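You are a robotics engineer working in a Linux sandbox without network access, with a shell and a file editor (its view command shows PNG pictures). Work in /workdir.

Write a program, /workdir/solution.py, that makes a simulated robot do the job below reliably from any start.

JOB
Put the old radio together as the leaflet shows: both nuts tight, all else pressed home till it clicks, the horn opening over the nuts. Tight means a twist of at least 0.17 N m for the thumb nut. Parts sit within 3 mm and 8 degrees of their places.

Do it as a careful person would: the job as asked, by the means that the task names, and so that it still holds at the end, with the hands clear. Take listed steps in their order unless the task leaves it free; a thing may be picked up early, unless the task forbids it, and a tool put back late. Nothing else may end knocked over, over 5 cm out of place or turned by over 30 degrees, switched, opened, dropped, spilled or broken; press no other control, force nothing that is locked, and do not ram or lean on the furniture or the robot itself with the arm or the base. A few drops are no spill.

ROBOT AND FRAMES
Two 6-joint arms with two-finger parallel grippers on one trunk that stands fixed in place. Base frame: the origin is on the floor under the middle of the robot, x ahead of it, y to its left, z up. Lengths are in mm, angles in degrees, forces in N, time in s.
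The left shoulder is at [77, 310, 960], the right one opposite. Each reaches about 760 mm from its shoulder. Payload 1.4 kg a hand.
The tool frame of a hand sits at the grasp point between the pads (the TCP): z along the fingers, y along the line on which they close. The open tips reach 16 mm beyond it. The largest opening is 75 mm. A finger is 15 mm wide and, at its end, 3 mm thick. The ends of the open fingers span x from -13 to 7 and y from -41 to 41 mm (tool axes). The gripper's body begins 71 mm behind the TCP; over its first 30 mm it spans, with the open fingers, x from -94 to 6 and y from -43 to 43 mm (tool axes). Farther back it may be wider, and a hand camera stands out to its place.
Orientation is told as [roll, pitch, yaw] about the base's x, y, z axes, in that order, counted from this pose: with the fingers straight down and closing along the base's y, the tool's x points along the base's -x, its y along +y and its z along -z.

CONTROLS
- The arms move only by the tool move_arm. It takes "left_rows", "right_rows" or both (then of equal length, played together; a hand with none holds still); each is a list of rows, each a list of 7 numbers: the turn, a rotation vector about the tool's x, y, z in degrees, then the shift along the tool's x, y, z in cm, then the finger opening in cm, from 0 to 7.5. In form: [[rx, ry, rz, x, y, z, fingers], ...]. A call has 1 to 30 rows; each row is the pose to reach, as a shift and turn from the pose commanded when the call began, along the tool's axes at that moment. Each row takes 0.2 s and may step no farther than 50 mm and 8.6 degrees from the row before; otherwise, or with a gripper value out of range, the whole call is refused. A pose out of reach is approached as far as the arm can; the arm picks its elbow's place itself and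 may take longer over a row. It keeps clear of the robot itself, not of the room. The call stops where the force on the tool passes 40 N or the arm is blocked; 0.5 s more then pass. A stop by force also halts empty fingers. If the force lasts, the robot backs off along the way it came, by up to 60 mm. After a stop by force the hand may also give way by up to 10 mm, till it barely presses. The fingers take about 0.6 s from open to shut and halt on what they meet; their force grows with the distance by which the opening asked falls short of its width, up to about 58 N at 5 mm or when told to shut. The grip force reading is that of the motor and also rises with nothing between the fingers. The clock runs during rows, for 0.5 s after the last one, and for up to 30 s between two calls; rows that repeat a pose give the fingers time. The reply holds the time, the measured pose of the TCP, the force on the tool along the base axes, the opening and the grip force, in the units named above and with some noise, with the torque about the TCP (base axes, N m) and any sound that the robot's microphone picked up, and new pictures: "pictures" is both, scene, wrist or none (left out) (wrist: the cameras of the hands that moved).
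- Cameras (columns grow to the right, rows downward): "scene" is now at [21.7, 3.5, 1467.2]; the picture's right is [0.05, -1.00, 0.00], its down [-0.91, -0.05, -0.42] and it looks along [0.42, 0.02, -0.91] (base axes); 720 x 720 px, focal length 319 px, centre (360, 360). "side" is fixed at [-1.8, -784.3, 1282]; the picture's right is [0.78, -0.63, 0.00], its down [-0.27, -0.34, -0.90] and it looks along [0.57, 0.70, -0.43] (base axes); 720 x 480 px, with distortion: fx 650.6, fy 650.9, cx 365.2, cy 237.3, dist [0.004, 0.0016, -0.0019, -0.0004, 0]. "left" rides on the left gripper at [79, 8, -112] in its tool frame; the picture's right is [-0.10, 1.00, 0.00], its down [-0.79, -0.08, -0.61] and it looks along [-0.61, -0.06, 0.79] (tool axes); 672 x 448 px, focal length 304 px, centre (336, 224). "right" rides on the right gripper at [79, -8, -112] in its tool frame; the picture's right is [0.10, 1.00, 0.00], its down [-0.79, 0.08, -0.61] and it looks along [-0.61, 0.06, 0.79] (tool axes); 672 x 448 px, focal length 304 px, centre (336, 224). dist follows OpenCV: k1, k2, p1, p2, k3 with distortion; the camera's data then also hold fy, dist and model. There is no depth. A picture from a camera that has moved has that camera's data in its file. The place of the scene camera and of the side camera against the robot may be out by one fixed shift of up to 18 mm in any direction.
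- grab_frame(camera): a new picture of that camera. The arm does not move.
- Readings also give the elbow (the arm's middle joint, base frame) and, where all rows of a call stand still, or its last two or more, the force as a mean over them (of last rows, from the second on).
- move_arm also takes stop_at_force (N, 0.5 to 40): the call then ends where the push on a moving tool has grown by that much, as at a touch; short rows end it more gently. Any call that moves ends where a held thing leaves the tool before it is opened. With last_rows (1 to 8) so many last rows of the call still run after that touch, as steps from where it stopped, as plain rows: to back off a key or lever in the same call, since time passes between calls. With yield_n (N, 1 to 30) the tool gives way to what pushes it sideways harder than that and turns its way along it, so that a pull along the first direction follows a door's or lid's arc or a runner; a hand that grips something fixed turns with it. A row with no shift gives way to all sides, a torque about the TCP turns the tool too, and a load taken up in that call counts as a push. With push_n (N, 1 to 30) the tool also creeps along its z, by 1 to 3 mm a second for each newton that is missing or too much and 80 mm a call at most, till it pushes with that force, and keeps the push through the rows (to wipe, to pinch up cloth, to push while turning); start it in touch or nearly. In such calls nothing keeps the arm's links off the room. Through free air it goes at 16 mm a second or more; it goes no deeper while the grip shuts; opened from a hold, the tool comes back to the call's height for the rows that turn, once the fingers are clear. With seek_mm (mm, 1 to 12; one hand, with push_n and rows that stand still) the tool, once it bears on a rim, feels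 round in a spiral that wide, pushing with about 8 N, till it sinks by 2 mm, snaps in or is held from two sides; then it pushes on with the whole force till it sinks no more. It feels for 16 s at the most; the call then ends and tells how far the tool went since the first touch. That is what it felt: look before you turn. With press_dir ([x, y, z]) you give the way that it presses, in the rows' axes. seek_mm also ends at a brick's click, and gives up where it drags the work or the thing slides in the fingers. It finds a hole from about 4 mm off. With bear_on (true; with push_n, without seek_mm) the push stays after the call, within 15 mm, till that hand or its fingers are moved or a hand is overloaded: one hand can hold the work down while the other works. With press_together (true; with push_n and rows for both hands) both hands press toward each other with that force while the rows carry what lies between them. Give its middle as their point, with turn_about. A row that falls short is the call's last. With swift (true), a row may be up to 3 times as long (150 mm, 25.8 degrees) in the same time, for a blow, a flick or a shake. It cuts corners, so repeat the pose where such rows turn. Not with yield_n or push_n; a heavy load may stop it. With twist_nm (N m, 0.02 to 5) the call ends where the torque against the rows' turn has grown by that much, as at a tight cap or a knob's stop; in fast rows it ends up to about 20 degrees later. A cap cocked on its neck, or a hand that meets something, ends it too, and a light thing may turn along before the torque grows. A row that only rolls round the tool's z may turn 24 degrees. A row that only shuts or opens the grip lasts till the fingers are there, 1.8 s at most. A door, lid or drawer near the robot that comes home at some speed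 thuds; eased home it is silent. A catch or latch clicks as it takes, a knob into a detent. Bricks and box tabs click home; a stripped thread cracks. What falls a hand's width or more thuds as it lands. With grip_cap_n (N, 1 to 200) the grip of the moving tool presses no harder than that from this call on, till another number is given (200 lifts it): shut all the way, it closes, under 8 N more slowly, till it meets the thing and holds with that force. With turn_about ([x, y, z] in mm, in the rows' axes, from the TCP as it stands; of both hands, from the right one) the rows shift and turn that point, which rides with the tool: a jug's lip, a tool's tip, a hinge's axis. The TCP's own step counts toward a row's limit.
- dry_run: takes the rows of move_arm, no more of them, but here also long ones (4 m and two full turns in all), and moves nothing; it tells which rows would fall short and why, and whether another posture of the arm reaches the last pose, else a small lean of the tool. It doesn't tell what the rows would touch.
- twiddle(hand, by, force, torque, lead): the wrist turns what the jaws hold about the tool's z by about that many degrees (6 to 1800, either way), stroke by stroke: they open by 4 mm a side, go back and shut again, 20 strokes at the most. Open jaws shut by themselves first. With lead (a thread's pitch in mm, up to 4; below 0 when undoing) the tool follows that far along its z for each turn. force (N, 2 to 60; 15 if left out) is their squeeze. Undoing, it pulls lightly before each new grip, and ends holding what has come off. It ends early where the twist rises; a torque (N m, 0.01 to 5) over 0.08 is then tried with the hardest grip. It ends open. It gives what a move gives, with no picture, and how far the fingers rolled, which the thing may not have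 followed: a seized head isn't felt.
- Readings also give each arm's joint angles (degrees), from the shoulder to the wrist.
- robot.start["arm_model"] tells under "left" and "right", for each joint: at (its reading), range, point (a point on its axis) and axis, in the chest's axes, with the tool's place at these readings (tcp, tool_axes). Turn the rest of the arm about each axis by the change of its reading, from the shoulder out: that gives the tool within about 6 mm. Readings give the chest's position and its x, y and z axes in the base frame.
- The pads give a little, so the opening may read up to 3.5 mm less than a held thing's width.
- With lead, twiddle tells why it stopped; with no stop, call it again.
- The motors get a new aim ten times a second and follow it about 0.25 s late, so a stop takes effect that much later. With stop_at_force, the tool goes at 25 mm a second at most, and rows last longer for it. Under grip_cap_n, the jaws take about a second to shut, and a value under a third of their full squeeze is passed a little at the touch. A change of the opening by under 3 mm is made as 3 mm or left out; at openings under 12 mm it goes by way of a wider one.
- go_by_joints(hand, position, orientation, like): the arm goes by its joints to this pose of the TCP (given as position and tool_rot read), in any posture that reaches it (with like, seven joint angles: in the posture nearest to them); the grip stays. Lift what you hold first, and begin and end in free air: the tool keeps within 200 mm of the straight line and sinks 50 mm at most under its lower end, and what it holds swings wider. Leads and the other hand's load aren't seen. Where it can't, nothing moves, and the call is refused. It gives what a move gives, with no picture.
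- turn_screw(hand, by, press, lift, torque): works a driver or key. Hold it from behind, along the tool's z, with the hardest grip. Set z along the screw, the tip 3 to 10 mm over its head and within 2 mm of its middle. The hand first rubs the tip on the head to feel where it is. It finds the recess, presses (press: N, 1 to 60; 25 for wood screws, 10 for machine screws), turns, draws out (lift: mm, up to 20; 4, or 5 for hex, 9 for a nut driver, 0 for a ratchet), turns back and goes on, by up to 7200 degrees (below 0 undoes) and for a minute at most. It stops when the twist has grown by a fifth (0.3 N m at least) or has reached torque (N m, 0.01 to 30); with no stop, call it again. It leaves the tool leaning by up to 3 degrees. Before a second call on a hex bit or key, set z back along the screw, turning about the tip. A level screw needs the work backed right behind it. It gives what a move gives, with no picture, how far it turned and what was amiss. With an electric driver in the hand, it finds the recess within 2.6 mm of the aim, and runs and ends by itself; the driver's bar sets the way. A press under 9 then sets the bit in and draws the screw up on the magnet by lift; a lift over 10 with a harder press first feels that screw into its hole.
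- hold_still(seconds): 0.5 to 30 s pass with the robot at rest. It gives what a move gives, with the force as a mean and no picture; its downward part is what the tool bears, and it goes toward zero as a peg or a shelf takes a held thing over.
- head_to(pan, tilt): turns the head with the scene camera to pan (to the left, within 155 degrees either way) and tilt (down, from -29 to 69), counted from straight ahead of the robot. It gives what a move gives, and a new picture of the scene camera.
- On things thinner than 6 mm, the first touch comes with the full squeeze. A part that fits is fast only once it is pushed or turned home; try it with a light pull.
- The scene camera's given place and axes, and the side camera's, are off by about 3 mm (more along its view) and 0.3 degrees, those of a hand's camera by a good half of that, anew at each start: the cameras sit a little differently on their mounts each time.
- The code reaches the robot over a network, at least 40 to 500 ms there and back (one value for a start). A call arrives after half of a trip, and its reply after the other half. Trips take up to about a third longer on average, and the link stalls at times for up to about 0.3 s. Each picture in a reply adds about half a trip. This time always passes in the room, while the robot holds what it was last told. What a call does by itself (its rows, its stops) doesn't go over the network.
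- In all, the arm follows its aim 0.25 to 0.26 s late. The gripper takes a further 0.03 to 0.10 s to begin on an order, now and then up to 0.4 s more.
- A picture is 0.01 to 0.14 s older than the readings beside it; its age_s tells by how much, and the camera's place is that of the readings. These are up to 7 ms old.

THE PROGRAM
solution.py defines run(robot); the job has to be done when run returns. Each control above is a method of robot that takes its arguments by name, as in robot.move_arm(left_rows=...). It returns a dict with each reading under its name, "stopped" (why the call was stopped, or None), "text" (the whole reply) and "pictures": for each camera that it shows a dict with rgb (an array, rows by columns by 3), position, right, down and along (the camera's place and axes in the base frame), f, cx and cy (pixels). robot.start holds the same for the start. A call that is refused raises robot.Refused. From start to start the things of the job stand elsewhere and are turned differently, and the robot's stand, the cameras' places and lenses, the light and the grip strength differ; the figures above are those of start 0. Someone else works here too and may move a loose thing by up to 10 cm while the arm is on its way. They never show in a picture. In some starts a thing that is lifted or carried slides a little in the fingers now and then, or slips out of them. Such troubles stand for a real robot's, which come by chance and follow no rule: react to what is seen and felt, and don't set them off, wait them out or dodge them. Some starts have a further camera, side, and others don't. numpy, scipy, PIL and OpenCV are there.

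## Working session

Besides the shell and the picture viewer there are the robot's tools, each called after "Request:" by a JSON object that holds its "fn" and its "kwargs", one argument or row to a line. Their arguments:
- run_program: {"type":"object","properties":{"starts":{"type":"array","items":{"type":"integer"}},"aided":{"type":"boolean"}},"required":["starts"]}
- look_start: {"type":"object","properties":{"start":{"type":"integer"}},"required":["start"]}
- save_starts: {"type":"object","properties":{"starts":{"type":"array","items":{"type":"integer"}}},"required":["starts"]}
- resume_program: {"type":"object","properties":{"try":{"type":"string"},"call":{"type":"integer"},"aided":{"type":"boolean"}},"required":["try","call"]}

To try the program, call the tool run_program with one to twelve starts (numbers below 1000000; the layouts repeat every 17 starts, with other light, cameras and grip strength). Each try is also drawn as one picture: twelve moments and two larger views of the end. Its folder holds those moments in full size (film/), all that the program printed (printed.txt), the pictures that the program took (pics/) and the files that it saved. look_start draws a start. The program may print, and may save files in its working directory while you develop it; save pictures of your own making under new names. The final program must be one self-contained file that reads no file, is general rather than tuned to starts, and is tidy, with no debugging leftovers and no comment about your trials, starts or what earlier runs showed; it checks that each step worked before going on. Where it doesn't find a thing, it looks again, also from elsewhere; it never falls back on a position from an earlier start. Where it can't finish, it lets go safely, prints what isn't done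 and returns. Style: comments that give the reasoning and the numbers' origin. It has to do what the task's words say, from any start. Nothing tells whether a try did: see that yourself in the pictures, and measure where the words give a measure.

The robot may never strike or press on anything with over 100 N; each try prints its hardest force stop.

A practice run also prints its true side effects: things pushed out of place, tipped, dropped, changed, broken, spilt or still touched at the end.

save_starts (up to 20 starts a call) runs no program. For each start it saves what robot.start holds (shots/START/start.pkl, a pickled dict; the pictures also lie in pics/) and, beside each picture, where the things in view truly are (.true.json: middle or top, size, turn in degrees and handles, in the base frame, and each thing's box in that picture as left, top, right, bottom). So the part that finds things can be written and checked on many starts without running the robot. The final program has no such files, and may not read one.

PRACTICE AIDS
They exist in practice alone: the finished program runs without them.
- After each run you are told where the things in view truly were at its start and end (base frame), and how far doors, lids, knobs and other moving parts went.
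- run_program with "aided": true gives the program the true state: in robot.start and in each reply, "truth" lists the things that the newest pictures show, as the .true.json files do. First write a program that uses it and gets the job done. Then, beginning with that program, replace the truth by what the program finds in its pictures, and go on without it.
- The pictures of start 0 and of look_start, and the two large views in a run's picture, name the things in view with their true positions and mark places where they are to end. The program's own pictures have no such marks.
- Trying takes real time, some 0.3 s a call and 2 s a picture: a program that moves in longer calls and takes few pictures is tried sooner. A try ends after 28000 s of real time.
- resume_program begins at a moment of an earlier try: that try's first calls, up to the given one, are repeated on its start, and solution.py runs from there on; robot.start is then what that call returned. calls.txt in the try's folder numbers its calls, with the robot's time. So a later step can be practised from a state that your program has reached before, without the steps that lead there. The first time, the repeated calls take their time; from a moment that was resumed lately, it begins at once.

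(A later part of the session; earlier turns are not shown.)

```bash
cd /workdir && cat src/d_arm.py src/z_debug.py
```

```text
# ---------------------------------------------------------------------------------------------
# The arms. Joints: swing, shoulder, elbow, wrist pitch, wrist yaw, roll. The lengths and
# ranges are those of robot.start["arm_model"].
# ---------------------------------------------------------------------------------------------

UPPER_ARM, FOREARM, WRIST, HAND = 264.0, np.array([245.0, 0, 60]), 74.0, np.array([44, 0, 166.3])
FINGERS_DOWN = np.diag([-1.0, 1, -1, 1])
STRETCHED = np.degrees(np.arctan2(FOREARM[2], FOREARM[0]))
# Besides the ranges: the elbow grows sluggish within 12 degrees of straight, and near a wrist
# yaw of 90 the pitch and the roll fall into one line.
JOINTS_LOW = np.array([-100, -86, STRETCHED + 12, -88, -78, -118])
JOINTS_HIGH = np.array([100, 116, 170, 88, 78, 118])
# How far each joint's friction lets the command stand off before it follows, in degrees.
JOINT_PLAY = np.array([0.05, 0.18, 0.18, 0.2, 0.24, 0.18])
# The joints as springs, in N m per degree, from the lag behind the command under a known push.
STIFFNESS = np.radians([400, 400, 380, 11.5, 11.5, 11.5])


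class Setback(Exception):
    """A step went wrong in a way that another try may mend."""


def about(axis, degrees):
    """turn() for one of the three axes, quick on large stacks."""
    i, j = (axis + 1) % 3, (axis + 2) % 3
    T = np.zeros(np.shape(degrees) + (4, 4))
    T[..., axis, axis] = T[..., 3, 3] = 1
    T[..., i, i] = T[..., j, j] = np.cos(np.radians(degrees))
    T[..., j, i] = np.sin(np.radians(degrees))
    T[..., i, j] = -T[..., j, i]
    return T


def finger_section(z):
    """A finger is a wedge: its extent along the tool's x, and its thickness, at this z."""
    return -1 - 0.85 * (16 - z), 7.0, np.interp(z, [-49, -18, 16], [25, 6, 3])


def hand_balls():
    """Balls that fill the shut hand and its camera: x, y, z in the tool's frame, the radius,
    and the share of the opening by which each moves along y."""
    balls = []
    for z in (14.5, 11, 7, 2, -4, -11, -18, -27, -38, -50, -62):
        back, front, thick = finger_section(z)
        r = thick / 2
        for x in spaced(back + r, front - r, max(4, (16 - z) / 3)):
            balls += [(x, side * r, z, r, side / 2) for side in (-1, 1)]
    balls += [(-88, side * 12, -64, 12, side / 2) for side in (-1, 1)]
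    balls += [(x, y, -83, 19, 0) for x, y in grid((-76, -54, -32, -10), (-25, 0, 25))]
    balls += [(x, y, z, 9, 0) for x, y, z in grid((-87, 1), (-36, 36), (-72, -94))]
    balls += [(-44, 0, -120, 38, 0), (-44, 0, -166, 50, 0), (10, 0, -130, 14, 0),
              (35, 0, -128, 14, 0), (60, 0, -125, 16, 0), (85, 0, -120, 29, 0)]
    return np.array(balls, float)


HAND_BALLS = hand_balls()


def hand_at(gap):
    return HAND_BALLS[:, :3] + np.multiply.outer(gap, np.outer(HAND_BALLS[:, 4], Y))


def hand_hulls(gap):
    """Convex pieces, in the tool's frame, of what the hand hides from its own camera."""
    def section(z, side):
        back, front, thick = finger_section(z)
        return grid((back, front), side * (gap / 2 + np.array([0, thick])), [z])

    return [grid((-94, 8), (-45, 45), (-66, -110))] + [
        np.vstack([section(z, side) for z in zs])
        for side in (-1, 1) for zs in ((16, -18), (-18, -49, -71))]


class Arm:
    """One arm. Joint angles are as the motors read them; tool poses are the calibrated ones."""

    def __init__(self, robot, name):
        self.robot, self.name, self.side = robot, name, 1 if name == "left" else -1
        self.base = np.array([60, 300 * self.side, 960.0])
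        self.parked = np.array([55 * self.side, 0, 90, 80, 0, 0.0])
        self.reply, self.gap = robot.start, 75.0
        # The joint angles last aimed at, and the command that was given for them.
        self.aim = self.command = self.q
        # Where the camera is meant to sit, from the task's figures.
        s = self.side
        axes = np.array([[-0.098 * s, 0.9952, 0], [-0.7868, -0.0773 * s, -0.6124],
                         [-0.6094, -0.0603 * s, 0.7906]]).T
        self.mount = pose(Rotation.from_matrix(axes).as_matrix(), (79, 7.7 * s, -112.3))
        # Calibrated: joint offsets (6), the base's shift, the camera's shift and its turn.
        self.errors = np.zeros(15)
        # The table's colour in this camera; the thing in the hand, its pose in the tool as it was
        # taken or has slid to, and that pose as last seen.
        self.wood = self.held = self.anchor = self.grip = None
        # The poses of part and tool when it was taken, and the sounds since they were last asked.
        self.taken, self.heard = None, ""

    def links(self, q, errors=None):
        """The frames of the elbow, the wrist's pitch joint and the tool."""
        errors = self.errors if errors is None else errors
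        q = np.moveaxis(q + errors[:6], -1, 0)
        elbow = (shift(self.base + errors[6:9]) @ about(2, q[0]) @ shift(20 * X) @ about(1, q[1])
                 @ shift(UPPER_ARM * Z) @ about(1, q[2] - 90))
        wrist = elbow @ shift(FOREARM) @ about(1, q[3] - 90)
        return elbow, wrist, (wrist @ shift(-WRIST * Z) @ about(0, q[4]) @ FINGERS_DOWN
                              @ about(2, q[5]) @ shift(HAND))

    def tool(self, q=None, errors=None):
        return self.links(self.q if q is None else q, errors)[2]

    def camera(self, q, errors=None):
        errors = self.errors if errors is None else errors
        return self.tool(q, errors) @ shift(errors[9:12]) @ self.mount @ turn(errors[12:])

    def joints(self, T, errors=None):
        """The joint angles for tool poses; the elbow comes out near 0 for those out of reach."""
        errors = self.errors if errors is None else errors
        centre, x, z = carry(T, -HAND) - self.base - errors[6:9], T[..., :3, 0], T[..., :3, 2]
        swung = np.arctan2(centre[..., 1], centre[..., 0])
        out = np.stack([np.cos(swung), np.sin(swung), 0 * swung], -1)
        left = np.cross(Z, out)
        yaw = (z * left).sum(-1)
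        along = unit(z - left * yaw[..., None])
        ahead = (along * out).sum(-1)
        r, h = (centre * out).sum(-1) - 20 - WRIST * ahead, centre[..., 2] - WRIST * along[..., 2]
        fore = np.linalg.norm(FOREARM)
        cos = (r * r + h * h - UPPER_ARM ** 2 - fore ** 2) / (2 * UPPER_ARM * fore)
        bend = np.arccos(np.clip(cos, -1, 1))
        shoulder = np.arctan2(r, h) - np.arctan2(fore * np.sin(bend), UPPER_ARM + fore * np.cos(bend))
        elbow = bend + np.radians(STRETCHED)
        pitch = np.arctan2(-along[..., 2], ahead) - shoulder - elbow + np.pi / 2
        x0 = np.cross(left, along)
        roll = np.arctan2((x * np.cross(z, x0)).sum(-1), (x * x0).sum(-1))
        return np.degrees(np.stack([swung, shoulder, elbow * (cos < 1), pitch,
                                    np.arcsin(np.clip(yaw, -1, 1)), roll], -1)) - errors[:6]

    def slack(self, q):
        """Degrees left to the nearest end of a range, as the joint reads and as it stands."""
        off = self.errors[:6]
        return np.minimum(q + np.minimum(off, 0) - JOINTS_LOW,
                          JOINTS_HIGH - q - np.maximum(off, 0)).min(-1)

    def balls(self, q, gap, loaded=False):
        """Centres and radii of balls round hand, wrist, forearm and, if loaded, the held part."""
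        elbow, wrist, tool = self.links(q)
        groups = [(carry(tool, hand_at(gap)), HAND_BALLS[:, 3]), (carry(wrist, [(0, 0, 0)]), [55]),
                  (carry(elbow, [(110, 0, 60), (175, 0, 60)]), [48, 48])]
        if loaded:
            points = carry(self.grip, self.held.kind.shape.sparse)
            groups.append((carry(tool, points), np.ones(len(points))))
        return np.concatenate([g[0] for g in groups], -2), np.concatenate([g[1] for g in groups])

    @property
    def q(self):
        """The joints' readings, by way of the tool's pose, which is given more finely."""
        rot = Rotation.from_euler("xyz", self.reply[self.name + "_tool_rot"], degrees=True)
        read = pose(rot.as_matrix(), self.reply[self.name + "_position"]) @ FINGERS_DOWN
        return self.joints(read, np.zeros(15))

    @property
    def opening(self):
        return self.reply[self.name + "_finger_gap"]

    @property
    def torque(self):
        return np.array(self.reply[self.name + "_wrist_torque"])

    @property
    def away(self):
        return np.abs(self.q - self.parked).max() < 3

    @property
    def part(self):
        """The held part's pose."""
        return self.tool() @ self.grip

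    @property
    def loaded(self):
        """No grip is narrower than 11 mm, and the pads give by 3.5 mm at most."""
        return self.held is not None and self.opening > 6

    def play(self, commands, gaps=None, **options):
        """Gives the joints these commands, a row each. Tells whether the call ran through."""
        read = self.tool(np.vstack([self.command, commands]), np.zeros(15))
        moves = inv(read[0]) @ read[1:]
        gaps = np.clip(np.broadcast_to(self.gap if gaps is None else gaps, len(moves)), 0, 75)
        rows = np.c_[turn_of(moves), moves[:, :3, 3] / 10, gaps / 10]
        try:
            self.reply = self.robot.move_arm(**{self.name + "_rows": rows.tolist()}, **options)
        except self.robot.Refused as refusal:
            self.aim = self.q
            raise Setback(f"a move was refused ({refusal})")
        self.gap, self.command = gaps[-1], commands[-1]
        self.heard += str(self.reply.get("heard", ""))
        # A stop, or a row out of reach, makes the measured pose the commanded one.
        if self.reply["stopped"] or "is now the measured" in self.reply["text"]:
            self.aim = self.command = self.q
        return not self.reply["stopped"]

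    def led(self, path):
        """The commands that take the joints along a path: each leads its joint by its play."""
        lead, leads = np.clip(self.command - self.aim, -JOINT_PLAY, JOINT_PLAY), []
        for step in np.diff(np.vstack([self.aim, path]), axis=0):
            lead = np.clip(lead + 6 * step, -JOINT_PLAY, JOINT_PLAY)
            leads.append(lead)
        return path + leads

    def follow(self, path, free=True, **options):
        """Goes through these joint angles, a row each; `free` if it ends touching nothing."""
        for first in range(0, len(path), 30):
            some = path[first:first + 30]
            commands, self.aim = self.led(some), some[-1]
            if not self.play(commands, **options):
                return False
        if free:
            # What is still missing is sag. Booking the command as if it had been meant for where
            # the arm has got to makes up for that from here on.
            self.aim, self.command = self.q, self.command + self.q - self.aim
        return True

    def paced(self, path, speed):
        """Rows along a closely sampled path that ease in and out, at a share of the top speed."""
        tools = self.tool(path)
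        # A row may take 50 mm and 8.6 degrees; some room is left for the lead.
        effort = np.max([np.linalg.norm(np.diff(tools[:, :3, 3], axis=0), axis=1) / 44,
                         np.linalg.norm(turn_of(inv(tools[:-1]) @ tools[1:]), axis=1) / 7.2,
                         np.abs(np.diff(path, axis=0)).max(1) / 8], 0) / speed
        done = np.r_[0, np.cumsum(effort + 1e-9)]
        steps = np.r_[0.5, np.ones(max(0, int(np.ceil(done[-1] - 1.3)))), 0.6, 0.2, 0]
        marks = np.cumsum(steps) / steps.sum() * done[-1]
        return np.array([np.interp(marks, done, column) for column in path.T]).T

    def travel(self, path, speed=1.0, **options):
        return self.follow(self.paced(np.vstack([self.command, path]), speed), **options)

    def reaching(self, tools):
        """The joint angles for a row of tool poses that starts nearby."""
        path = self.joints(tools)
        # The soft ends of the ranges lie some degrees inside the real ones.
        if self.slack(path).min() < min(-3, self.slack(self.q) - 1):
            raise Setback("the way is out of reach")
        return path

    def straight(self, *poses, speed=0.3, **options):
        ends = (self.tool(),) + poses
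        tools = np.concatenate([line(A, B, 4, 2) for A, B in zip(ends, poses)])
        return self.travel(self.reaching(tools), speed, **options)

    def wound(self, q, force, point=(0, 0, 0)):
        """The command that pushes with this force (N, a vector) while the joints stand at q.

        A plain move downward would fold the soft wrist and shove the part sideways. So each joint
        is wound up by just the torque that the force, through `point` of the tool, asks of it.
        """
        tools = self.tool(q[..., None, :] + np.vstack([np.zeros(6), 0.01 * np.eye(6)]))
        work = carry(tools, point) @ force / 1000
        return q + (work[..., 1:] - work[..., :1]) / np.radians(0.01) / STIFFNESS

    @property
    def thrust(self):
        """The way to push: down, or toward the horn's plug, as the horn would swivel otherwise."""
        return unit(self.part[:3, 3] - self.tool()[:3, 3]) if self.held.kind is HORN else -Z

    def bear(self, T, force):
        """Aims the held part at the pose T nearby and pushes it down."""
        self.aim = self.joints(T @ inv(self.grip))
        wound = np.clip(self.wound(self.aim, force * self.thrust, self.grip[:3, 3]),
                        JOINTS_LOW - (0, 0, 8, 0, 0, 0), JOINTS_HIGH)
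        return self.play(self.paced(np.linspace(self.command, wound, 10), 0.5))

    def couple(self, force):
        """The torque on the held part beyond that of this push. Readings are good to 0.15 N m."""
        lever = (self.part[:3, 3] - self.tool()[:3, 3]) / 1000
        torque = self.torque + np.cross(lever, force * self.thrust)
        return torque - np.clip(torque, -0.15, 0.15)

    def fingers(self, gap, **options):
        self.play(np.tile(self.command, (2, 1)), gap, **options)

    def picture(self):
        return self.robot.grab_frame(camera=self.name)["pictures"][self.name]


import os, pickle, time
np.set_printoptions(precision=1, suppress=True, linewidth=200)
_LOG = open("log.txt", "a")
_N = [0]


def say(*a):
    print("%6.1f" % (time.time() - _T0[0]), *a, file=_LOG, flush=True)


_T0 = [time.time()]


def _six(T):
    return "%s %s" % (T[:3, 3], turn_of(T))


def _overlay(view, items, name, text="", pad=25, size=(420, 320), flip=True):
    im = np.clip(view.rgb, 0, 255).astype(np.uint8)
    im[view.free == 0] = im[view.free == 0] * .75 + (0, 0, 40)
    uv = np.vstack([view.project(carry(T, s.edges(carry(inv(T), view.eye))[0]))[0] for s, T in items] + [np.zeros((0, 2))])
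    wh = np.array(im.shape[1::-1])
    uv = uv[((uv >= 0) & (uv < wh)).all(1)]
    lo, hi = (np.zeros(2, int), wh) if len(uv) == 0 else (np.clip(uv.min(0) - pad, 0, wh - 20).astype(int), (uv.max(0) + pad).astype(int))
    im = im[lo[1]:hi[1], lo[0]:hi[0]]
    k = min(size[0] / im.shape[1], size[1] / im.shape[0])
    im = cv2.resize(im, None, fx=k, fy=k, interpolation=cv2.INTER_CUBIC)
    for a in np.round((uv - lo + .5) * k - .5).astype(int):
        if 0 <= a[0] < im.shape[1] and 0 <= a[1] < im.shape[0]:
            im[a[1]:a[1] + 1 + (k > 2), a[0]:a[0] + 1 + (k > 2)] = (0, 255, 255)
    im = np.ascontiguousarray(im[::-1, ::-1] if flip else im)
    _N[0] += 1
    cv2.putText(im, "%d %s %s" % (_N[0], name, text), (3, 13), 0, .45, (255, 255, 0), 1, cv2.LINE_AA)
    os.makedirs("o", exist_ok=True)
    cv2.imwrite("o/%04d_%s.jpg" % (_N[0], name), im[:, :, ::-1], [1, 92])
    return "#%d" % _N[0]


def TRACE(what, *a):
    if what in ("socket", "loose", "held", "calibration", "seated", "horn"):
        text = " ".join("%.2f" % x for x in a[3:])
        say("  ", what, _overlay(a[0], [a[1:3]], what, text), text, a[2][:3, 3], "z", np.round(a[2][:3, 2], 2).tolist())
    elif what == "survey":
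        view = View(a[1])
        view.T = a[0].head_error @ view.T
        say(what, _overlay(view, a[0].standing(), what, size=(1100, 500), flip=False), "cabinet", _six(a[0].cabinet),
            [t.kind.name for t in a[0].things if t.T is None and t.place is None])
    elif what == "look":
        os.makedirs("looks", exist_ok=True)
        spy = a[1].robot
        pickle.dump(dict(_state(a[0], [a[1]]), hand=a[1].name, reply={k: v for k, v in a[1].reply.items() if k != "pictures"}, truth=spy.last.get("truth"),
                         picture=dict(spy.last["pictures"][a[1].name], rgb=cv2.imencode(".jpg", spy.last["pictures"][a[1].name]["rgb"][:, :, ::-1], [1, 98, cv2.IMWRITE_JPEG_SAMPLING_FACTOR, cv2.IMWRITE_JPEG_SAMPLING_FACTOR_444])[1])),
                    open("looks/%04d.pkl" % spy.n, "wb"))
        say("   look", spy.n)
    elif what in ("dip", "light", "push"):
        arm, seat, r = a[0], a[1], a[0].reply
        say("   ", what, a[2:] if what == "push" else a[3], "->", (arm.part - seat)[:3, 3] - (0 if what == "push" else a[2] * Z), "turn", turn_of(arm.part @ inv(seat)), "F", r[arm.name + "_ft_force"], "T", r[arm.name + "_wrist_torque"], "lag", arm.command - arm.q, arm.heard)
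    elif what == "lined up":
        say("  lined up: tilt %.0f" % angle(a[1].tool()[:3, 2], -Z), "eye", (inv(a[0].bench.cabinet) @ a[1].camera(a[1].q))[:3, 3] - (inv(a[0].bench.cabinet) @ a[2])[:3, 3], "gap", a[1].opening)
        if not a[3]:
            keep_state(a[0], "lined%d" % a[0].bench.things.index(a[1].held))
    elif what == "fitted":
        w, arm, thing = a
        view = w.bench.look(arm)
        cab = w.bench.find_socket(view, arm, thing.place[:3, 3])
        if cab is not None:
            seat = cab @ thing.place
            T, found, _ = view.fit(thing.kind.shape, seat, seat, (2, 2, 2, 2, 2, 4), (3, 3, 2, 2, 1, 1, 1))
            TRACE("seated", view, thing.kind.shape, T, found)
            say("FITTED", thing.kind.name, "rel", _six(inv(seat) @ T), "truth", _truth_off(w, thing))
        keep_state(w, "done%d" % w.bench.things.index(thing))
    elif what == "nut":
        w, arm, thing, tight = a
        truth = []
        if tight or thing.turned > 1800:
            w.robot.grab_frame(camera=arm.name)
            truth = _truth_off(w, thing)
        say("  nut turned", thing.turned, "tight", tight, truth)
    elif what == "errors":
        say("  ", what, a[0].name, a[0].errors, "rms %.2f" % np.sqrt(np.mean(a[1] ** 2)))
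    elif what == "plan":
        G = a[0].kind.grips[a[2]]
        say("PLAN", a[0].kind.name, "LR"[a[1]], "grip", a[2], "at", G[:3, 3], "z", np.round(G[:3, 2], 2).tolist(), "cost %.1f take %.1f put %.1f" % a[3:6], "final" if a[6] else "spare")
    else:
        say(" ", what, *[_six(x) if isinstance(x, np.ndarray) and x.shape == (4, 4) else "%s gap %.1f" % (x.name, x.opening) if isinstance(x, Arm)
                         else x.kind.name if isinstance(x, Thing) else "%.2f" % x if isinstance(x, float) else x for x in a])


class Spy:
    """Logs every call and keeps the pictures' data."""

    def __init__(self, robot):
        self.robot, self.start, self.Refused, self.n, self.last = robot, robot.start, robot.Refused, 0, robot.start
        self.calls = open("replies.txt", "a")

    def __getattr__(self, name):
        def call(**kw):
            r = self.last = getattr(self.robot, name)(**kw)
            self.n += 1
            opts = {k: (len(v) if k.endswith("rows") and isinstance(v, list) else np.round(v, 2).tolist() if isinstance(v, list) else v) for k, v in kw.items()}
            print("=== %d %s %s\n%s" % (self.n, name, opts, r["text"]), file=self.calls, flush=True)
            if r.get("stopped"):
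                say("  call", self.n, "STOPPED", r["stopped"])
            return r
        return call


def _state(bench, arms):
    return dict(bench={k: v for k, v in vars(bench).items() if k != "things"}, things=[(t.T, t.place) for t in bench.things], turned=[t.turned for t in bench.things],
                arms=[dict(errors=a.errors, gap=a.gap, aim=a.aim, command=a.command, wood=a.wood, grip=a.grip, anchor=a.anchor, taken=a.taken, held=bench.things.index(a.held) if a.held else None) for a in arms])


def _truth_off(w, thing):
    word = thing.kind.name.split()[-1]
    truth = w.robot.last.get("truth") or []
    return [(t["centre"], t["yaw"], t["tilt"]) for t in truth if word in t["name"] and np.linalg.norm((np.array(t["centre"]) - (w.bench.cabinet @ thing.place)[:3, 3])[:2]) < 30]


def keep_state(w, name):
    pickle.dump(_state(w.bench, w.arms), open("state_%s.pkl" % name, "wb"))
    say("STATE", name, "call", w.robot.n)


def load_state(w, path):
    state = pickle.load(open(path, "rb"))
    vars(w.bench).update(state["bench"])
    for t, (T, place) in zip(w.bench.things, state["things"]):
        t.T, t.place = T, place
    for t, turned in zip(w.bench.things, state.get("turned", [])):
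        t.turned = turned
    for a, s in zip(w.arms, state["arms"]):
        vars(a).update(s, held=None if s["held"] is None else w.bench.things[s["held"]])
```

```bash
cd /workdir && cat src/e_bench.py
```

```text
# ---------------------------------------------------------------------------------------------
# What is known of the table and all on it, and how the cameras keep that up to date.
# ---------------------------------------------------------------------------------------------

class Thing:
    """T: its pose while it lies loose and is not lost. place: its pose in the cabinet.

    known:    where it was last laid down or seen from close by.
    mistakes: points at which the head camera took something else for it.
    turned:   for a nut, by how many degrees it has gone down its thread.
    """

    def __init__(self, kind):
        self.kind, self.T, self.place, self.known = kind, None, None, None
        self.mistakes, self.turned = [], 0

    @property
    def middle(self):
        return carry(self.T, self.kind.shape.middle)


def clash(shape, T, other, at):
    """Whether two things would share so much room that one of them must be a mistake."""
    return max(shape.sunk(other, inv(T) @ at), other.sunk(shape, inv(at) @ T)) > 0.2


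def levelled(T):
    return swing(T[:3, 2], Z, T[:3, 3]) @ T


class Bench:
    def __init__(self):
        self.things = [Thing(kind) for kind in PARTS + [HOLDER]]
        self.cabinet = self.table = self.wall = self.rim = None
        self.head_error = pose()

    def pose_of(self, thing):
        return thing.T if thing.place is None else self.cabinet @ thing.place

    def standing(self, skip=None):
        """The shape and pose of all that stands or lies about."""
        return [(CABINET, self.cabinet)] + [
            (thing.kind.shape, self.pose_of(thing)) for thing in self.things
            if thing is not skip and self.pose_of(thing) is not None]

    def neighbours(self, thing, within):
        """The loose things that lie within about so many mm of this one, the nearest first."""
        def apart(other):
            points = carry(inv(thing.T) @ other.T, other.kind.shape.sparse)
            return thing.kind.shape.quick_distance(points).min()

        others = [other for other in self.things if other is not thing and other.T is not None]
        return sorted([other for other in others if apart(other) < within], key=apart)

    def clearance(self, centres, radii, skip=None, table_grace=0):
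        """The least room, up to 30 mm, that each set of balls has."""
        points = centres.reshape(-1, 3)
        radii = np.broadcast_to(radii, centres.shape[:-1]).ravel()
        x, z = points[:, 0], points[:, 2] - self.table
        # The leaflet leans back by 16 degrees; the robot's own stand ends at about x = 130.
        near = np.minimum.reduce([z + table_grace, 0.96 * (self.wall + 0.28 * z - x),
                                  np.maximum(x - 140, points[:, 2] - 1050)]) - radii
        low = np.flatnonzero(z - radii < 280)
        points, radii = points[low], radii[low]
        # A thing may well still be where it was, though the head camera no longer makes it out.
        doubts = [(thing.kind.shape, thing.known) for thing in self.things
                  if thing is not skip and thing.known is not None and thing.known is not thing.T]
        for shape, T in self.standing(skip) + doubts:
            ends = carry(T, grid(*zip(shape.low, shape.high)))
            close = np.arange(len(low))
            for k in (1, 0, 2):
                off = np.abs(points[close, k] - ends[:, k].mean()) - np.ptp(ends[:, k]) / 2
                close = close[off < radii[close] + 30]
            if len(close):
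                room = shape.quick_distance(carry(inv(T), points[close])) - radii[close]
                near[low[close]] = np.minimum(near[low[close]], room)
        return np.minimum(near.reshape(centres.shape[:-1]).min(-1), 30)

    def inland(self, points):
        """How far the points lie inside the table's rim."""
        return -(points[..., :2] @ self.rim[:, :2].T + self.rim[:, 2]).max(-1)

    def bare_table(self, eye):
        """Points of the table that nothing should hide from `eye`."""
        points = grid(range(200, int(self.wall), 12), range(-700, 700, 12), [self.table])
        points = points[self.inland(points) > 15]
        rising = (eye - points) / np.maximum(eye[2] - points[:, 2:], 1)
        rays = points[:, None] + np.array([5, 30, 60])[:, None] * rising[:, None]
        return points[self.clearance(rays, 0, table_grace=99) > 10]

    def grounds(self, view):
        """Which pixels look onto the table, and which onto the panel."""
        pixels = np.stack(np.meshgrid(*map(np.arange, view.free.shape[::-1])), -1)
        below = view.on_level(pixels, self.table)
        on_panel = carry(inv(self.cabinet), view.on_level(pixels, self.cabinet[2, 3]))
        on_panel = (np.abs(on_panel[..., :2]) < (84, 174)).all(-1) & (view.eye[2] > self.cabinet[2, 3])
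        return (self.inland(below) > 0) & (below[..., 0] < self.wall - 5) & ~on_panel, on_panel

    @staticmethod
    def mute_greys(view, on_table, on_panel):
        """Floor, leaflet and panel are grey like some of the parts: there only hues count."""
        view.evidence = view.evidence.copy()
        grey = on_panel & (view.tone[..., 2] < -0.3) | ~on_table & ~on_panel
        for colour in (BLACK, CHROME, CREAM, BROWN, PINE):
            view.evidence[colour][grey] = np.minimum(view.evidence[colour][grey], 0)

    # ----- The head camera sees the whole table, to some 3 mm.

    def first_sight(self, picture):
        """Finds the cabinet, and from it the table. Tells whether that worked."""
        view = View(picture)
        ahead = np.array([520, 0, 800])
        view.read_colours(grid(range(330, 650, 15), range(-450, 450, 15), [740]))
        T, slide = view.match(CABINET, shift(ahead) @ turn(Z, np.arange(0, 360, 6)), 260, 8)[:2]
        T = view.slid(CABINET, T, slide, "level")
        T, slide = view.match(CABINET, T @ turn(Z, grid((0, 180), range(-4, 5, 2)).sum(1)), 15, 2.5)[:2]
        T = view.slid(CABINET, T, slide, "level")
        T, found, _ = view.fit(CABINET, T, T, (0.3, 0.3, 2, 10, 10, 20), [2] * 4 + [1] * 5)
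        TRACE("first sight", found)
        if found < 0.5:
            return False
        # The cabinet stands level, which takes the tilt out of the camera's given pose.
        self.cabinet, self.head_error = levelled(T), levelled(T) @ inv(T)
        self.table = self.cabinet[2, 3] - PANEL_HEIGHT
        # The leaflets stand behind the cabinet, so 40 mm behind it all is out of bounds.
        self.wall = self.cabinet[0, 3] + CABINET.high[0] + 40
        view.T = self.head_error @ view.T
        points = grid(range(100, 1000, 5), range(-1000, 1000, 5), [self.table])
        wood = view.at(view.evidence[WOOD], view.project(points)[0]).reshape(180, -1) > -0.5
        patches = ndimage.label(ndimage.binary_opening(wood, iterations=2))[0].ravel()
        # A row of parts may cut the wood in two, so all patches near the cabinet belong to it.
        near = patches[CABINET.distance(carry(inv(self.cabinet), points)) < 120]
        self.rim = ConvexHull(points[np.isin(patches, near[near > 0]), :2]).equations
        return True

    def survey(self, picture):
        """Finds the cabinet and all loose things anew."""
        view = View(picture)
        view.T = self.head_error @ view.T
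        view.read_colours(self.bare_table(view.eye))
        T, slide = view.match(CABINET, self.cabinet @ turn(Z, np.arange(-24, 25, 3)), 130, 4)[:2]
        T = view.slid(CABINET, T, slide, "level")
        T, found, _ = view.fit(CABINET, T, T, (0.01, 0.01, 2, 5, 5, 0.01), [2, 2, 1.5, 1, 1])
        # The arms are calibrated on the cabinet's first pose, so only a real move counts.
        moved = carry(T, CABINET.sparse) - carry(self.cabinet, CABINET.sparse)
        if found > 0.45 and np.abs(moved).max() > 3:
            self.cabinet = T
        self.find_things(view, [thing for thing in self.things if thing.place is None])

    def find_things(self, view, things):
        """Looks for these things all over the table and the panel."""
        view.hide(CABINET, carry(self.cabinet, CABINET.points[CABINET.colours != PANEL]), 2)
        for thing in self.things:
            if thing not in things and self.pose_of(thing) is not None:
                view.hide(thing.kind.shape, carry(self.pose_of(thing), thing.kind.shape.points), 3)
        on_table, on_panel = self.grounds(view)
        view.read_colours(self.bare_table(view.eye), view.wood, on_table)
        self.mute_greys(view, on_table, on_panel)
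        levels = np.where(on_panel, self.cabinet[2, 3], np.where(on_table, self.table, np.nan))
        # Large things of a plain colour first: a nut would fit into the brass of any of them.
        order = [HORN, GREEN_COIL, BLUE_COIL, RED_VALVE, GOLD_VALVE, LINK, SILVER_VALVE, BROWN_KNOB,
                 CREAM_KNOB, NUT, HOLDER]
        # What still lies where it did comes before all that, so that no twin is taken for it.
        sought = [thing for thing in things if not self.stayed(view, thing)]
        for thing in things:
            if thing in sought:
                thing.T = None
            else:
                view.hide(thing.kind.shape, carry(thing.T, thing.kind.shape.points), 0)
        for thing in sorted(sought, key=lambda thing: order.index(thing.kind)):
            thing.T = self.search(view, thing, levels)
            if thing.T is not None:
                view.hide(thing.kind.shape, carry(thing.T, thing.kind.shape.points), 0)

    @staticmethod
    def stayed(view, thing):
        if thing.T is None:
            return False
        _, slide, _, share = view.match(thing.kind.shape, [thing.T], 6)
        if share > 0.55 and np.abs(slide).max() > 2:
            thing.T = view.slid(thing.kind.shape, thing.T, slide, "level")
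        return share > 0.55

    def search(self, view, thing, levels):
        """The pose of the best match for a thing, or None."""
        kind, shape = thing.kind, thing.kind.shape
        signs = np.maximum(view.evidence[kind.colour], 0) * view.free * np.isfinite(levels)
        signs = cv2.GaussianBlur(signs, (0, 0), 3)
        peaks = np.argwhere((signs == ndimage.maximum_filter(signs, 17)) & (signs > 0.1))
        peaks = peaks[np.argsort(-signs[tuple(peaks.T)])]
        mark = shape.points[shape.colours == kind.colour].mean(0)
        matches = []
        peaks = [peak for peak in peaks if np.isfinite(levels[tuple(peak)])]
        for v, u in peaks[:16 // len(kind.rests)]:
            for k, rest in enumerate(kind.rests):
                poses = kind.lying(levels[v, u] * Z, 15, [rest])
                poses = shift([view.on_level((u, v), p[2]) - p for p in carry(poses, mark)]) @ poses
                for some in np.array_split(poses, len(poses) // 7 + 1):
                    T, slide, score, _ = view.match(shape, some, 25 + shape.radius / 4)
                    odds = 1 if k < kind.usual else 0.6
                    matches.append((score * odds, view.slid(shape, T, slide, "level"), odds))
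        best, tried = (0, None), []
        for _, T, odds in sorted(matches, key=lambda match: -match[0]):
            ends = carry(T, [shape.middle, shape.middle + 20 * Z])
            if (len(tried) == 7 or any(np.abs(ends - other).max() < 6 for other in tried)
                    or any(np.abs(ends[0] - point).max() < 20 for point in thing.mistakes)):
                continue
            tried.append(ends)
            T, slide, score, share = view.match(shape, self.turned(kind, T, range(-9, 10, 3)), 5)
            T = view.slid(shape, T, slide, "level")
            T, found, _ = view.fit(shape, T, shift(carry(T, shape.middle)), (0.01, 0.01, 2, 2, 2, 0.01),
                                   (1, 1, 0.8))
            score *= (0.2 + found) * odds
            if share > 0.4 and score > best[0]:
                if not any(clash(shape, T, *other) for other in self.standing()[1:]):
                    best = (score, T)
        return best[1]

    @staticmethod
    def turned(kind, T, degrees):
        if kind.round and abs(T[2, 2]) > 0.99:
            return T[None]
        return turn(Z, np.array(degrees), carry(T, kind.shape.middle)) @ T

    # ----- The hand cameras see to some tenths of a mm.

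    def look(self, arm):
        """A view of the hand's camera, without the fingers."""
        view = View(arm.picture(), arm.camera(arm.q))
        for hull in hand_hulls(arm.opening):
            view.hide_hull(carry(arm.tool(), hull), 2)
        view.read_colours(self.bare_table(view.eye), arm.wood, self.without(view, arm).free)
        arm.wood = view.wood
        TRACE("look", self, arm)
        return view

    def without(self, view, arm, shape=None, T=None):
        """The view less the held part, and less all that may hide some of `shape` at T."""
        view = copy.copy(view)
        view.free = view.free.copy()
        if arm.held:
            held = arm.held.kind.shape
            view.hide(held, carry(arm.part, held.points), 2)
        if shape:
            depth = view.project(carry(T, shape.middle))[1]
            for other, at in self.standing():
                if other is not shape or np.linalg.norm(at[:3, 3] - T[:3, 3]) > 1:
                    points = carry(at, other.points)
                    # Nothing below the panel hides it.
                    lowest = carry(T, shape.middle)[2] - 4 if shape is not CABINET else T[2, 3] + 1
                    view.hide(other, points[points[:, 2] > lowest], 1.5,
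                              np.inf if shape is CABINET else depth)
        return view

    def find_cabinet(self, view, arm, degrees):
        """The cabinet's pose as a hand sees it whose camera may point so many degrees wrong.

        Gives also the share of its edges found and the fit's weight, in the camera's axes.
        """
        view, T = self.without(view, arm, CABINET, self.cabinet), self.cabinet
        for spread, reach, grain in [(degrees, 20, 5), (degrees / 4, 8, 2.5)][int(degrees < 1):]:
            turns = turn(grid(*[(-spread, 0, spread)] * 3) @ view.T[:3, :3].T, 1, view.eye)
            T = view.slid(CABINET, *view.match(CABINET, turns @ T, reach + 3 * spread, grain)[:2], "swung")
        return view.fit(CABINET, T, view.T, [degrees] * 3 + [4 * degrees] * 3,
                        (4, 4, 3, 3, 2, 2, 1.5, 1.5, 1, 1, 0.8, 0.8))

    def find_socket(self, view, arm, at):
        """The cabinet's pose as seen close by, true above all at its point `at`; or None."""
        clear = self.without(view, arm, CABINET, self.cabinet)
        best = (None, 0.4)
        for reach in (0, 8, 25):
            T = self.cabinet
            if reach:
                turns = turn(Z, np.linspace(-reach, reach, 9) / 4, carry(T, at))
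                T = clear.slid(CABINET, *clear.match(CABINET, turns @ T, reach, 2)[:2], "level")
            T, found, _ = clear.fit(CABINET, T, T @ shift(at), (0.4, 0.4, 1, 3, 3, 2),
                                    (3, 3, 2, 2, 1.5, 1, 1, 0.8))
            TRACE("socket", clear, CABINET, T, found)
            best = max(best, (T, found), key=lambda fit: fit[1])
            if found > 0.65:
                break
        return best[0]

    def find_loose(self, view, arm, thing, roughly_known):
        """Corrects a loose thing's pose. Tells whether it was found."""
        kind, shape = thing.kind, thing.kind.shape
        view = self.without(view, arm, shape, thing.T)
        self.mute_greys(view, *self.grounds(view))

        def settled(T, spread, odds=1.0):
            T, score = view.hunt(shape, T, shift(carry(T, shape.middle)), spread)
            T, found, _ = view.fit(shape, T, shift(carry(T, shape.middle)),
                                   np.minimum(spread, (1, 1, 1, 0.7, 0.7, 0.7)), (1, 1, 0.8))
            share = view.match(shape, [T], 0)[3]
            TRACE("loose", view, shape, T, found, share, score)
            return odds * score, found, share, T

        # The head camera is good to 6 mm. Two views of a hand's camera agree within 2 mm.
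        fits = [settled(thing.T, (0.3, 0.3, 6, 6, 6, 0.3) if roughly_known else (0.3, 0.3, 1.5, 2, 2, 1.5))]
        if roughly_known and fits[0][1] < 0.75:
            # It may lie another way than the head camera thought, or lean on a neighbour.
            middle = carry(fits[0][3], shape.middle)
            for k, rest in enumerate(kind.rests):
                poses = kind.lying([*middle[:2], self.level(middle)], 10, [rest])
                T = view.slid(shape, *view.match(shape, poses, 25)[:2], "level")
                fits.append(settled(T, (0.3, 0.3, 5, 4, 4, 0.3), 0.9 if k < kind.usual else 0.75))
            fits.append(settled(max(fits, key=lambda fit: fit[0])[3], (8, 8, 4, 4, 4, 5), 0.75))
        _, found, share, T = max(fits, key=lambda fit: fit[0])
        if found < 0.75 and found + share < 1:
            return False
        thing.T = thing.known = T
        return True

    def level(self, point):
        """The height of what lies under a point: the panel or the table."""
        over = (np.abs(carry(inv(self.cabinet), point)[:2]) < (80, 170)).all()
        return self.table + PANEL_HEIGHT * over

    def find_held(self, view, arm):
        """Corrects the held part's pose in the hand. Gives the share of its edges found."""
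        shape, tool, view = arm.held.kind.shape, arm.tool(), copy.copy(view)
        self.mute_greys(view, *self.grounds(view))
        for other, at in self.standing():
            # A colour tells nothing where it would show without the part, as at its own socket.
            for colour in np.intersect1d(other.colours, shape.colours):
                behind = view.covered(other, carry(at, other.points[other.colours == colour]), 2)
                view.evidence[colour][behind] = np.minimum(view.evidence[colour][behind], 0)
        pinch = tool @ shift(5 * Z)

        def settled(T, spread):
            T, found, _ = view.fit(shape, T, pinch, spread, (2, 1.5, 1, 1, 0.8))
            score = view.weigh(shape, T, pose()[None])[0]
            TRACE("held", view, shape, T, found, score)
            return score, found, T

        score, found, T = settled(tool @ arm.anchor, (1, 1.5, 1, 1, 0.5, 1))
        if found < 0.8:
            # Between flat pads it can only slide along them or swivel about the closing line.
            slid = settled(view.hunt(shape, T, pinch, (2, 10, 2, 4, 0.7, 4))[0], [0.7] * 6)
            if slid[0] > score + 0.1 * abs(score) + 2 and slid[1] > found + 0.08:
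                _, found, T = slid
                TRACE("slid", inv(tool @ arm.anchor) @ T)
                arm.anchor = inv(tool) @ T
        arm.grip = inv(tool) @ T
        return found

    def find_horn(self, views, arm):
        """The held horn's pose from views that the other hand took of it and of its socket."""
        shape, T, pinch = HORN.shape, arm.part, arm.tool()
        for view in views:
            # What is in the socket already does not show.
            points = carry(T, shape.points)
            view.hide(shape, points[points[:, 2] < self.cabinet[2, 3] + 1], 1)
        for view in views:
            T = view.hunt(shape, T, pinch, (1.5, 3, 1.5, 2, 2, 2) if view is views[0] else [1] * 6)[0]
        shares, weight = [], 0
        for view in views * 2:
            T, found, weight = view.fit(shape, T, T, (2, 2, 2, 4, 4, 4), (1.5, 1, 1), weight)
            shares.append(found)
        for view in views:
            TRACE("horn", view, shape, T, min(shares[-2:]))
        # The whole shape gives its lean, but where the plug is only the plug itself may tell.
        weight = 0
        for view in views:
            view.free &= view.covered(shape, carry(T, shape.points[shape.points[:, 2] < 40]), 4)
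        for view in views * 2:
            T, found, weight = view.fit(shape, T, T, (0.01, 0.01, 0.01, 2, 2, 2), (1.5, 1, 0.8), weight)
            shares.append(found)
        for view in views:
            TRACE("horn", view, shape, T, min(shares[-2:]))
        return T if np.mean(shares[-2:]) > 0.4 else None
```

```bash
cd /workdir && cat src/f_plan.py
```

```text
# ---------------------------------------------------------------------------------------------
# Planning: which hand takes a part how, whether it has to be laid down on the way, and by which
# route the arm goes. Costs are in no unit; laying a part down and taking it again counts 5.
# ---------------------------------------------------------------------------------------------

# The fingers open this much wider than the part, come from this far back along their own line,
# and a part is lifted or lowered straight by this much.
ROOM, STAND_OFF, LIFT = 14, 55, 35
# To let go of a part that sits in its place, less will do.
RELEASE = 6

# One carry of a thing: by which arm and grip, from which pose to which, and whether that is its seat.
Move = namedtuple("Move", "thing arm grip start end final")


def keep_sound_grips(kind):
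    """Drops the grips in which, or on the way to which, the hand meets the part elsewhere."""
    def room(gaps, off):
        centres = carry(kind.grips @ shift(off), hand_at(gaps))
        near = kind.shape.quick_distance(centres.reshape(-1, 3)).reshape(centres.shape[:2])
        return (near - HAND_BALLS[:, 3]).min(1)

    sound = room(kind.widths + 1, 0 * X) > -0.6
    if kind in (GREEN_COIL, BLUE_COIL):
        # A coil's ring stands out beyond its base, so a hand that is a little off would catch it.
        sound &= np.minimum(room(kind.widths + 5, 3 * X), room(kind.widths + 5, -3 * X)) > -0.6
    for back in range(0, STAND_OFF, 9):
        sound &= room(kind.widths + ROOM, -back * Z) > 2.5
    kind.grips, kind.widths, kind.costs = kind.grips[sound], kind.widths[sound], kind.costs[sound]


for _kind in set(PARTS):
    keep_sound_grips(_kind)


def squared(kind, T):
    """The same pose of a round part, spun so that its y axis is level if it lies."""
    if not kind.round or abs(T[2, 2]) > 0.9:
        return T
    return T @ turn(Z, np.degrees(np.arctan2(T[2, 1], T[2, 0])))


def reach_cost(arm, tools, back=STAND_OFF):
    """How hard it is for the arm to be at these poses, above them and back from them."""
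    q = np.array([arm.joints(T) for T in (tools, shift(LIFT * Z) @ tools, tools @ shift(-back * Z))])
    slack = arm.slack(q).min(0)
    # How many mm the arm could still stretch: near its full length a degree is worth very little.
    spare = 2 * UPPER_ARM * (1 - np.cos(np.radians(q[..., 2].min(0) - STRETCHED) / 2))
    costs = 2.5 * np.exp(-np.maximum(slack, 0) / 6) + 3 * np.exp(-spare / 10)
    return np.where(slack > 0, costs, np.inf)


def room_cost(bench, arm, thing, tools, widths, room, back, table_grace):
    """How near the hand comes to other things at these poses and on its way there and back."""
    stages = [(tools @ shift(-way * Z), widths + room, way / 8) for way in back * np.r_[0, 0.2, 0.5, 1]]
    stages += [(shift(way * Z) @ tools, widths, way / 8) for way in (0, LIFT / 2, LIFT)]
    near = np.min([bench.clearance(*arm.balls(arm.joints(T), gap), thing, table_grace) - spare
                   for T, gap, spare in stages], 0)
    return np.where(near > 1, 8 / np.maximum(near, 1), np.inf)


def table_grips(kind, T, level):
    """The spins and grips by which a part that lies like T can be taken, with their costs."""
    spins, grips = grid(range(len(kind.spins)), range(len(kind.grips))).astype(int).T
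    tools = T @ kind.spins[spins] @ kind.grips[grips]
    some = tools[:, 2, 2] < 0.2
    spins, grips, tools = spins[some], grips[some], tools[some]
    heights = carry(tools, hand_at(kind.widths[grips] + ROOM))[..., 2] - HAND_BALLS[:, 3] - level
    height, camera = heights.min(1), carry(tools, (79, 0, -112))[:, 2] - level
    # Pads that close aslant shove the part, and a camera near the table sees depths badly.
    costs = (np.minimum((tools[:, 2, 1] / 0.2) ** 2, 2.5) + np.maximum(90 - camera, 0) / 40
             + 4 / np.maximum(height, 1) + kind.costs[grips])
    return spins[height > 1], grips[height > 1], costs[height > 1]


class Stop:
    """A pose at which a part is taken or left, and for each hand and grip the best way to."""

    def __init__(self, T, grip_count):
        self.T, self.checked = T, False
        self.costs, self.spins = np.full((2, grip_count), np.inf), np.zeros((2, grip_count), int)

    def note(self, hand, spins, grips, costs):
        self.costs[hand] = np.inf
        order = np.argsort(-costs)
        self.costs[hand, grips[order]], self.spins[hand, grips[order]] = costs[order], spins[order]


class Planner:
    def __init__(self, bench, arms):
        self.bench, self.arms, self.random = bench, arms, np.random.default_rng(0)

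    def weigh(self, arm, thing, T, spins, grips, costs, room=ROOM, back=STAND_OFF):
        tools = T @ thing.kind.spins[spins] @ thing.kind.grips[grips]
        costs = costs + reach_cost(arm, tools, back)
        some = np.isfinite(costs)
        if some.any():
            costs[some] += room_cost(self.bench, arm, thing, tools[some],
                                     thing.kind.widths[grips[some]], room, back, 30 * (room == ROOM))
        return costs

    def on_table(self, thing, T):
        kind = thing.kind
        stop = Stop(squared(kind, T), len(kind.grips))
        spins, grips, costs = table_grips(kind, stop.T, self.bench.level(carry(T, kind.shape.middle)))
        for hand, arm in enumerate(self.arms):
            stop.note(hand, spins, grips, self.weigh(arm, thing, stop.T, spins, grips, costs))
        stop.checked = True
        return stop

    def at_seat(self, thing, T):
        kind = thing.kind
        stop = Stop(T, len(kind.grips))
        spins, grips = grid(range(len(kind.spins)), range(len(kind.grips))).astype(int).T
        # The camera has to see the panel from above.
        camera = carry(T @ kind.spins[spins] @ kind.grips[grips], (79, 0, -112))[:, 2]
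        camera = camera - self.bench.cabinet[2, 3]
        base = kind.costs[grips] + np.where(camera > 15, np.maximum(70 - camera, 0) / 30, np.inf)
        for hand, arm in enumerate(self.arms):
            if kind is NUT:
                costs = self.weigh(arm, thing, T, spins, grips, base, RELEASE, 0)
                costs = stroke_costs(costs.reshape(len(kind.spins), -1)).ravel()
            else:
                costs = self.weigh(arm, thing, T, spins, grips, base, RELEASE, 30)
                # The joints need room to wind up for the push, and the less of that the better.
                some = np.isfinite(costs)
                q = arm.joints(T @ kind.spins[spins[some]] @ kind.grips[grips[some]])
                wound = arm.wound(q, -(8 if kind is LINK else 24) * Z)
                costs[some] += np.abs(wound - q).max(1) / 20 + np.maximum(-arm.slack(wound), 0)
            stop.note(hand, spins, grips, costs)
        return stop

    def spare_places(self, thing, away_from):
        """Stops on the free table, weighed by reach alone as yet."""
        bench, kind, stops = self.bench, thing.kind, []
        spots = grid(range(250, int(bench.wall), 40), range(-560, 561, 40), [bench.table])
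        spots = spots[bench.inland(spots) > 45]
        if away_from:
            spots = spots[np.linalg.norm(spots - away_from.middle, axis=1) > 110 + kind.shape.radius]
        for rest in kind.rests[:kind.usual]:
            poses = (shift(spots)[:, None] @ kind.lying((0, 0, 0), 20, [rest])).reshape(-1, 4, 4)
            poses = poses @ inv(rest) @ squared(kind, rest)
            outline = kind.shape.sparse[::len(kind.shape.sparse) // 40 + 1]
            room = bench.clearance(carry(poses, outline), 0, thing, table_grace=99)
            poses, room = poses[room > 16], room[room > 16]
            spins, grips, base = table_grips(kind, squared(kind, rest), 0)
            least = np.full(len(kind.grips), np.inf)
            np.minimum.at(least, grips, base)
            spins, grips, base = [a[base < least[grips] + 0.3] for a in (spins, grips, base)]
            tools = poses[:, None] @ (kind.spins[spins] @ kind.grips[grips])
            new = [Stop(T, len(kind.grips)) for T in poses]
            # What slips from the fingers near the table's rim goes over it.
            risk = 30 / room + np.maximum(130 - bench.inland(poses[:, :3, 3]), 0) / 40
            for hand, arm in enumerate(self.arms):
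                costs = base + reach_cost(arm, tools) + risk[:, None]
                for stop, row in zip(new, costs):
                    stop.note(hand, spins, grips, row)
            stops += new
        return stops

    def next_move(self, thing, shunned, away_from=None):
        """The first move of the cheapest way to the thing's seat, or None.

        shunned:   an extra cost for each hand and grip, for those that went wrong before.
        away_from: another thing; this one is then only to be moved out of that one's way.
        """
        seat = self.bench.cabinet @ SEATS[self.bench.things.index(thing)]
        first, last = self.on_table(thing, thing.T), self.at_seat(thing, seat)
        take, fit = first.costs + shunned, last.costs + shunned
        best, target = take + fit + (np.inf if away_from else 0), last
        stops = self.spare_places(thing, away_from) if best.min() > 9 and take.min() < np.inf else []
        if stops:
            costs = np.array([stop.costs for stop in stops])
            for _ in range(200):
                # What it costs from each spare place on, directly or by way of one more.
                direct = (costs + fit).min((1, 2))
                onward = 5 + (costs + direct[:, None, None]).min(0)
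                rest = np.minimum(direct, (costs + onward).min((1, 2)))
                total = take + 5 + costs + rest[:, None, None]
                k = total.min((1, 2)).argmin()
                if total[k].min() >= best.min():
                    break
                used = [k]
                if rest[k] < direct[k]:
                    hand, grip = np.unravel_index((costs[k] + onward).argmin(), onward.shape)
                    used.append((costs[:, hand, grip] + direct).argmin())
                if all(stops[i].checked for i in used):
                    best, target = total[k], stops[k]
                    break
                for i in used:
                    if not stops[i].checked:
                        stops[i] = self.on_table(thing, stops[i].T)
                        costs[i] = np.maximum(costs[i], stops[i].costs)
        if not np.isfinite(best.min()):
            return None
        hand, grip = np.unravel_index(best.argmin(), best.shape)
        spins = thing.kind.spins
        TRACE("plan", thing, hand, grip, best.min(), take[hand, grip], target.costs[hand, grip], target is last)
        return Move(thing, self.arms[hand], grip, first.T @ spins[first.spins[hand, grip]],
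                    target.T @ spins[target.spins[hand, grip]], target is last)

    def turning_move(self, thing, shunned):
        """The best grip on a nut that sits on its stud."""
        stop = self.at_seat(thing, self.bench.cabinet @ thing.place)
        costs = stop.costs + shunned
        if not np.isfinite(costs.min()):
            raise Setback("no hand can turn it")
        hand, grip = np.unravel_index(costs.argmin(), costs.shape)
        T = stop.T @ NUT.spins[stop.spins[hand, grip]]
        return Move(thing, self.arms[hand], grip, T, T, True)

    def hindrances(self, thing):
        """The neighbours without which the thing would be much easier to take, the worst first."""
        costs, now = {}, self.on_table(thing, thing.T).costs.min()
        for other in self.bench.neighbours(thing, 90):
            if other.kind is not HOLDER:
                T, other.T = other.T, None
                costs[other] = self.on_table(thing, thing.T).costs.min()
                other.T = T
        return sorted([other for other in costs if costs[other] < now - 5 or now == np.inf], key=costs.get)

    def other(self, arm):
        return self.arms[arm is self.arms[0]]

    def apart(self, arm, centres, radii):
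        """The least room that each set of balls has from the other arm and its load."""
        other = self.other(arm)
        if other.away:
            return np.full(centres.shape[:-2], np.inf)
        balls, sizes = other.balls(other.q, other.opening)
        room = cdist(centres.reshape(-1, 3), balls[sizes > 8]) - sizes[sizes > 8]
        room = room.min(1)
        if other.held:
            load = other.held.kind.shape.quick_distance(carry(inv(other.part), centres.reshape(-1, 3)))
            room = np.minimum(room, load)
        return (room.reshape(centres.shape[:-1]) - radii).min(-1)

    def route(self, arm, goal, spare=0):
        """Joint angles on a clear way to `goal`: the straight one, bent as little as needs be."""
        start = arm.q
        share = (1 - np.cos(np.linspace(0, np.pi, 36))) / 2
        straight = start + share[:, None] * (goal - start)
        waves = np.sin(np.pi * np.outer(share, (1, 2, 3))) / (1, 2, 4)

        def shortfall(paths):
            centres, radii = arm.balls(paths, arm.gap, arm.held is not None)
            room = np.minimum(self.bench.clearance(centres, radii + spare, arm.held),
                              self.apart(arm, centres, radii + 10))
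            gone = np.linalg.norm(centres - centres[:, :1], axis=-1).max(-1)
            left = np.linalg.norm(centres - centres[:, -1:], axis=-1).max(-1)
            # Near its ends the way need not be freer than they are.
            wanted = np.minimum(np.minimum(room[:, :1] + 0.12 * gone, room[:, -1:] + 0.12 * left), 24)
            slack = arm.slack(paths)
            tight = np.minimum(np.minimum(slack[:, :1], slack[:, -1:]), 2) - slack
            return np.maximum(wanted - 2 - room, 0).max(1) + np.maximum(tight, 0).max(1)

        bend, worst = np.zeros((3, 6)), shortfall(straight[None])[0]
        for attempt in range(25):
            if worst == 0:
                break
            bends = bend + self.random.normal(0, 1, (16, 3, 6)) * (4, 5, 5, 6, 6, 8)
            if attempt == 0:
                # Drawing back the shoulder and raising the forearm lifts the hand.
                bends[:] = 0
                bends[:, 0, 1:4] = grid((0, -6, -14, -26), (0, -6, -14, -26)) @ [[1, 0, 0.5], [0, 1, -0.5]]
            short = shortfall(straight + waves @ bends)
            k = np.argmin(short + 0.01 * np.abs(bends).sum((1, 2)))
            if short[k] < worst:
                bend, worst = bends[k], short[k]
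        if worst > 6:
            raise Setback("no clear way for the arm")
        return straight + waves @ bend


def stroke_costs(costs):
    """For a nut the costs by spin and grip go by how far the hand can then turn it clockwise."""
    free, run = np.isfinite(costs), np.zeros(costs.shape)
    worst, going = np.where(free, costs, 0), free
    for steps in range(1, 13):
        going = going & np.roll(free, steps, 0)
        run, worst = run + going, np.where(going, np.maximum(worst, np.roll(costs, steps, 0)), worst)
    # Spins are 15 degrees apart, the nut's flats 45.
    return np.where(run >= 3, 0.3 * worst + 6 / np.maximum(run // 3, 1), np.inf)
```

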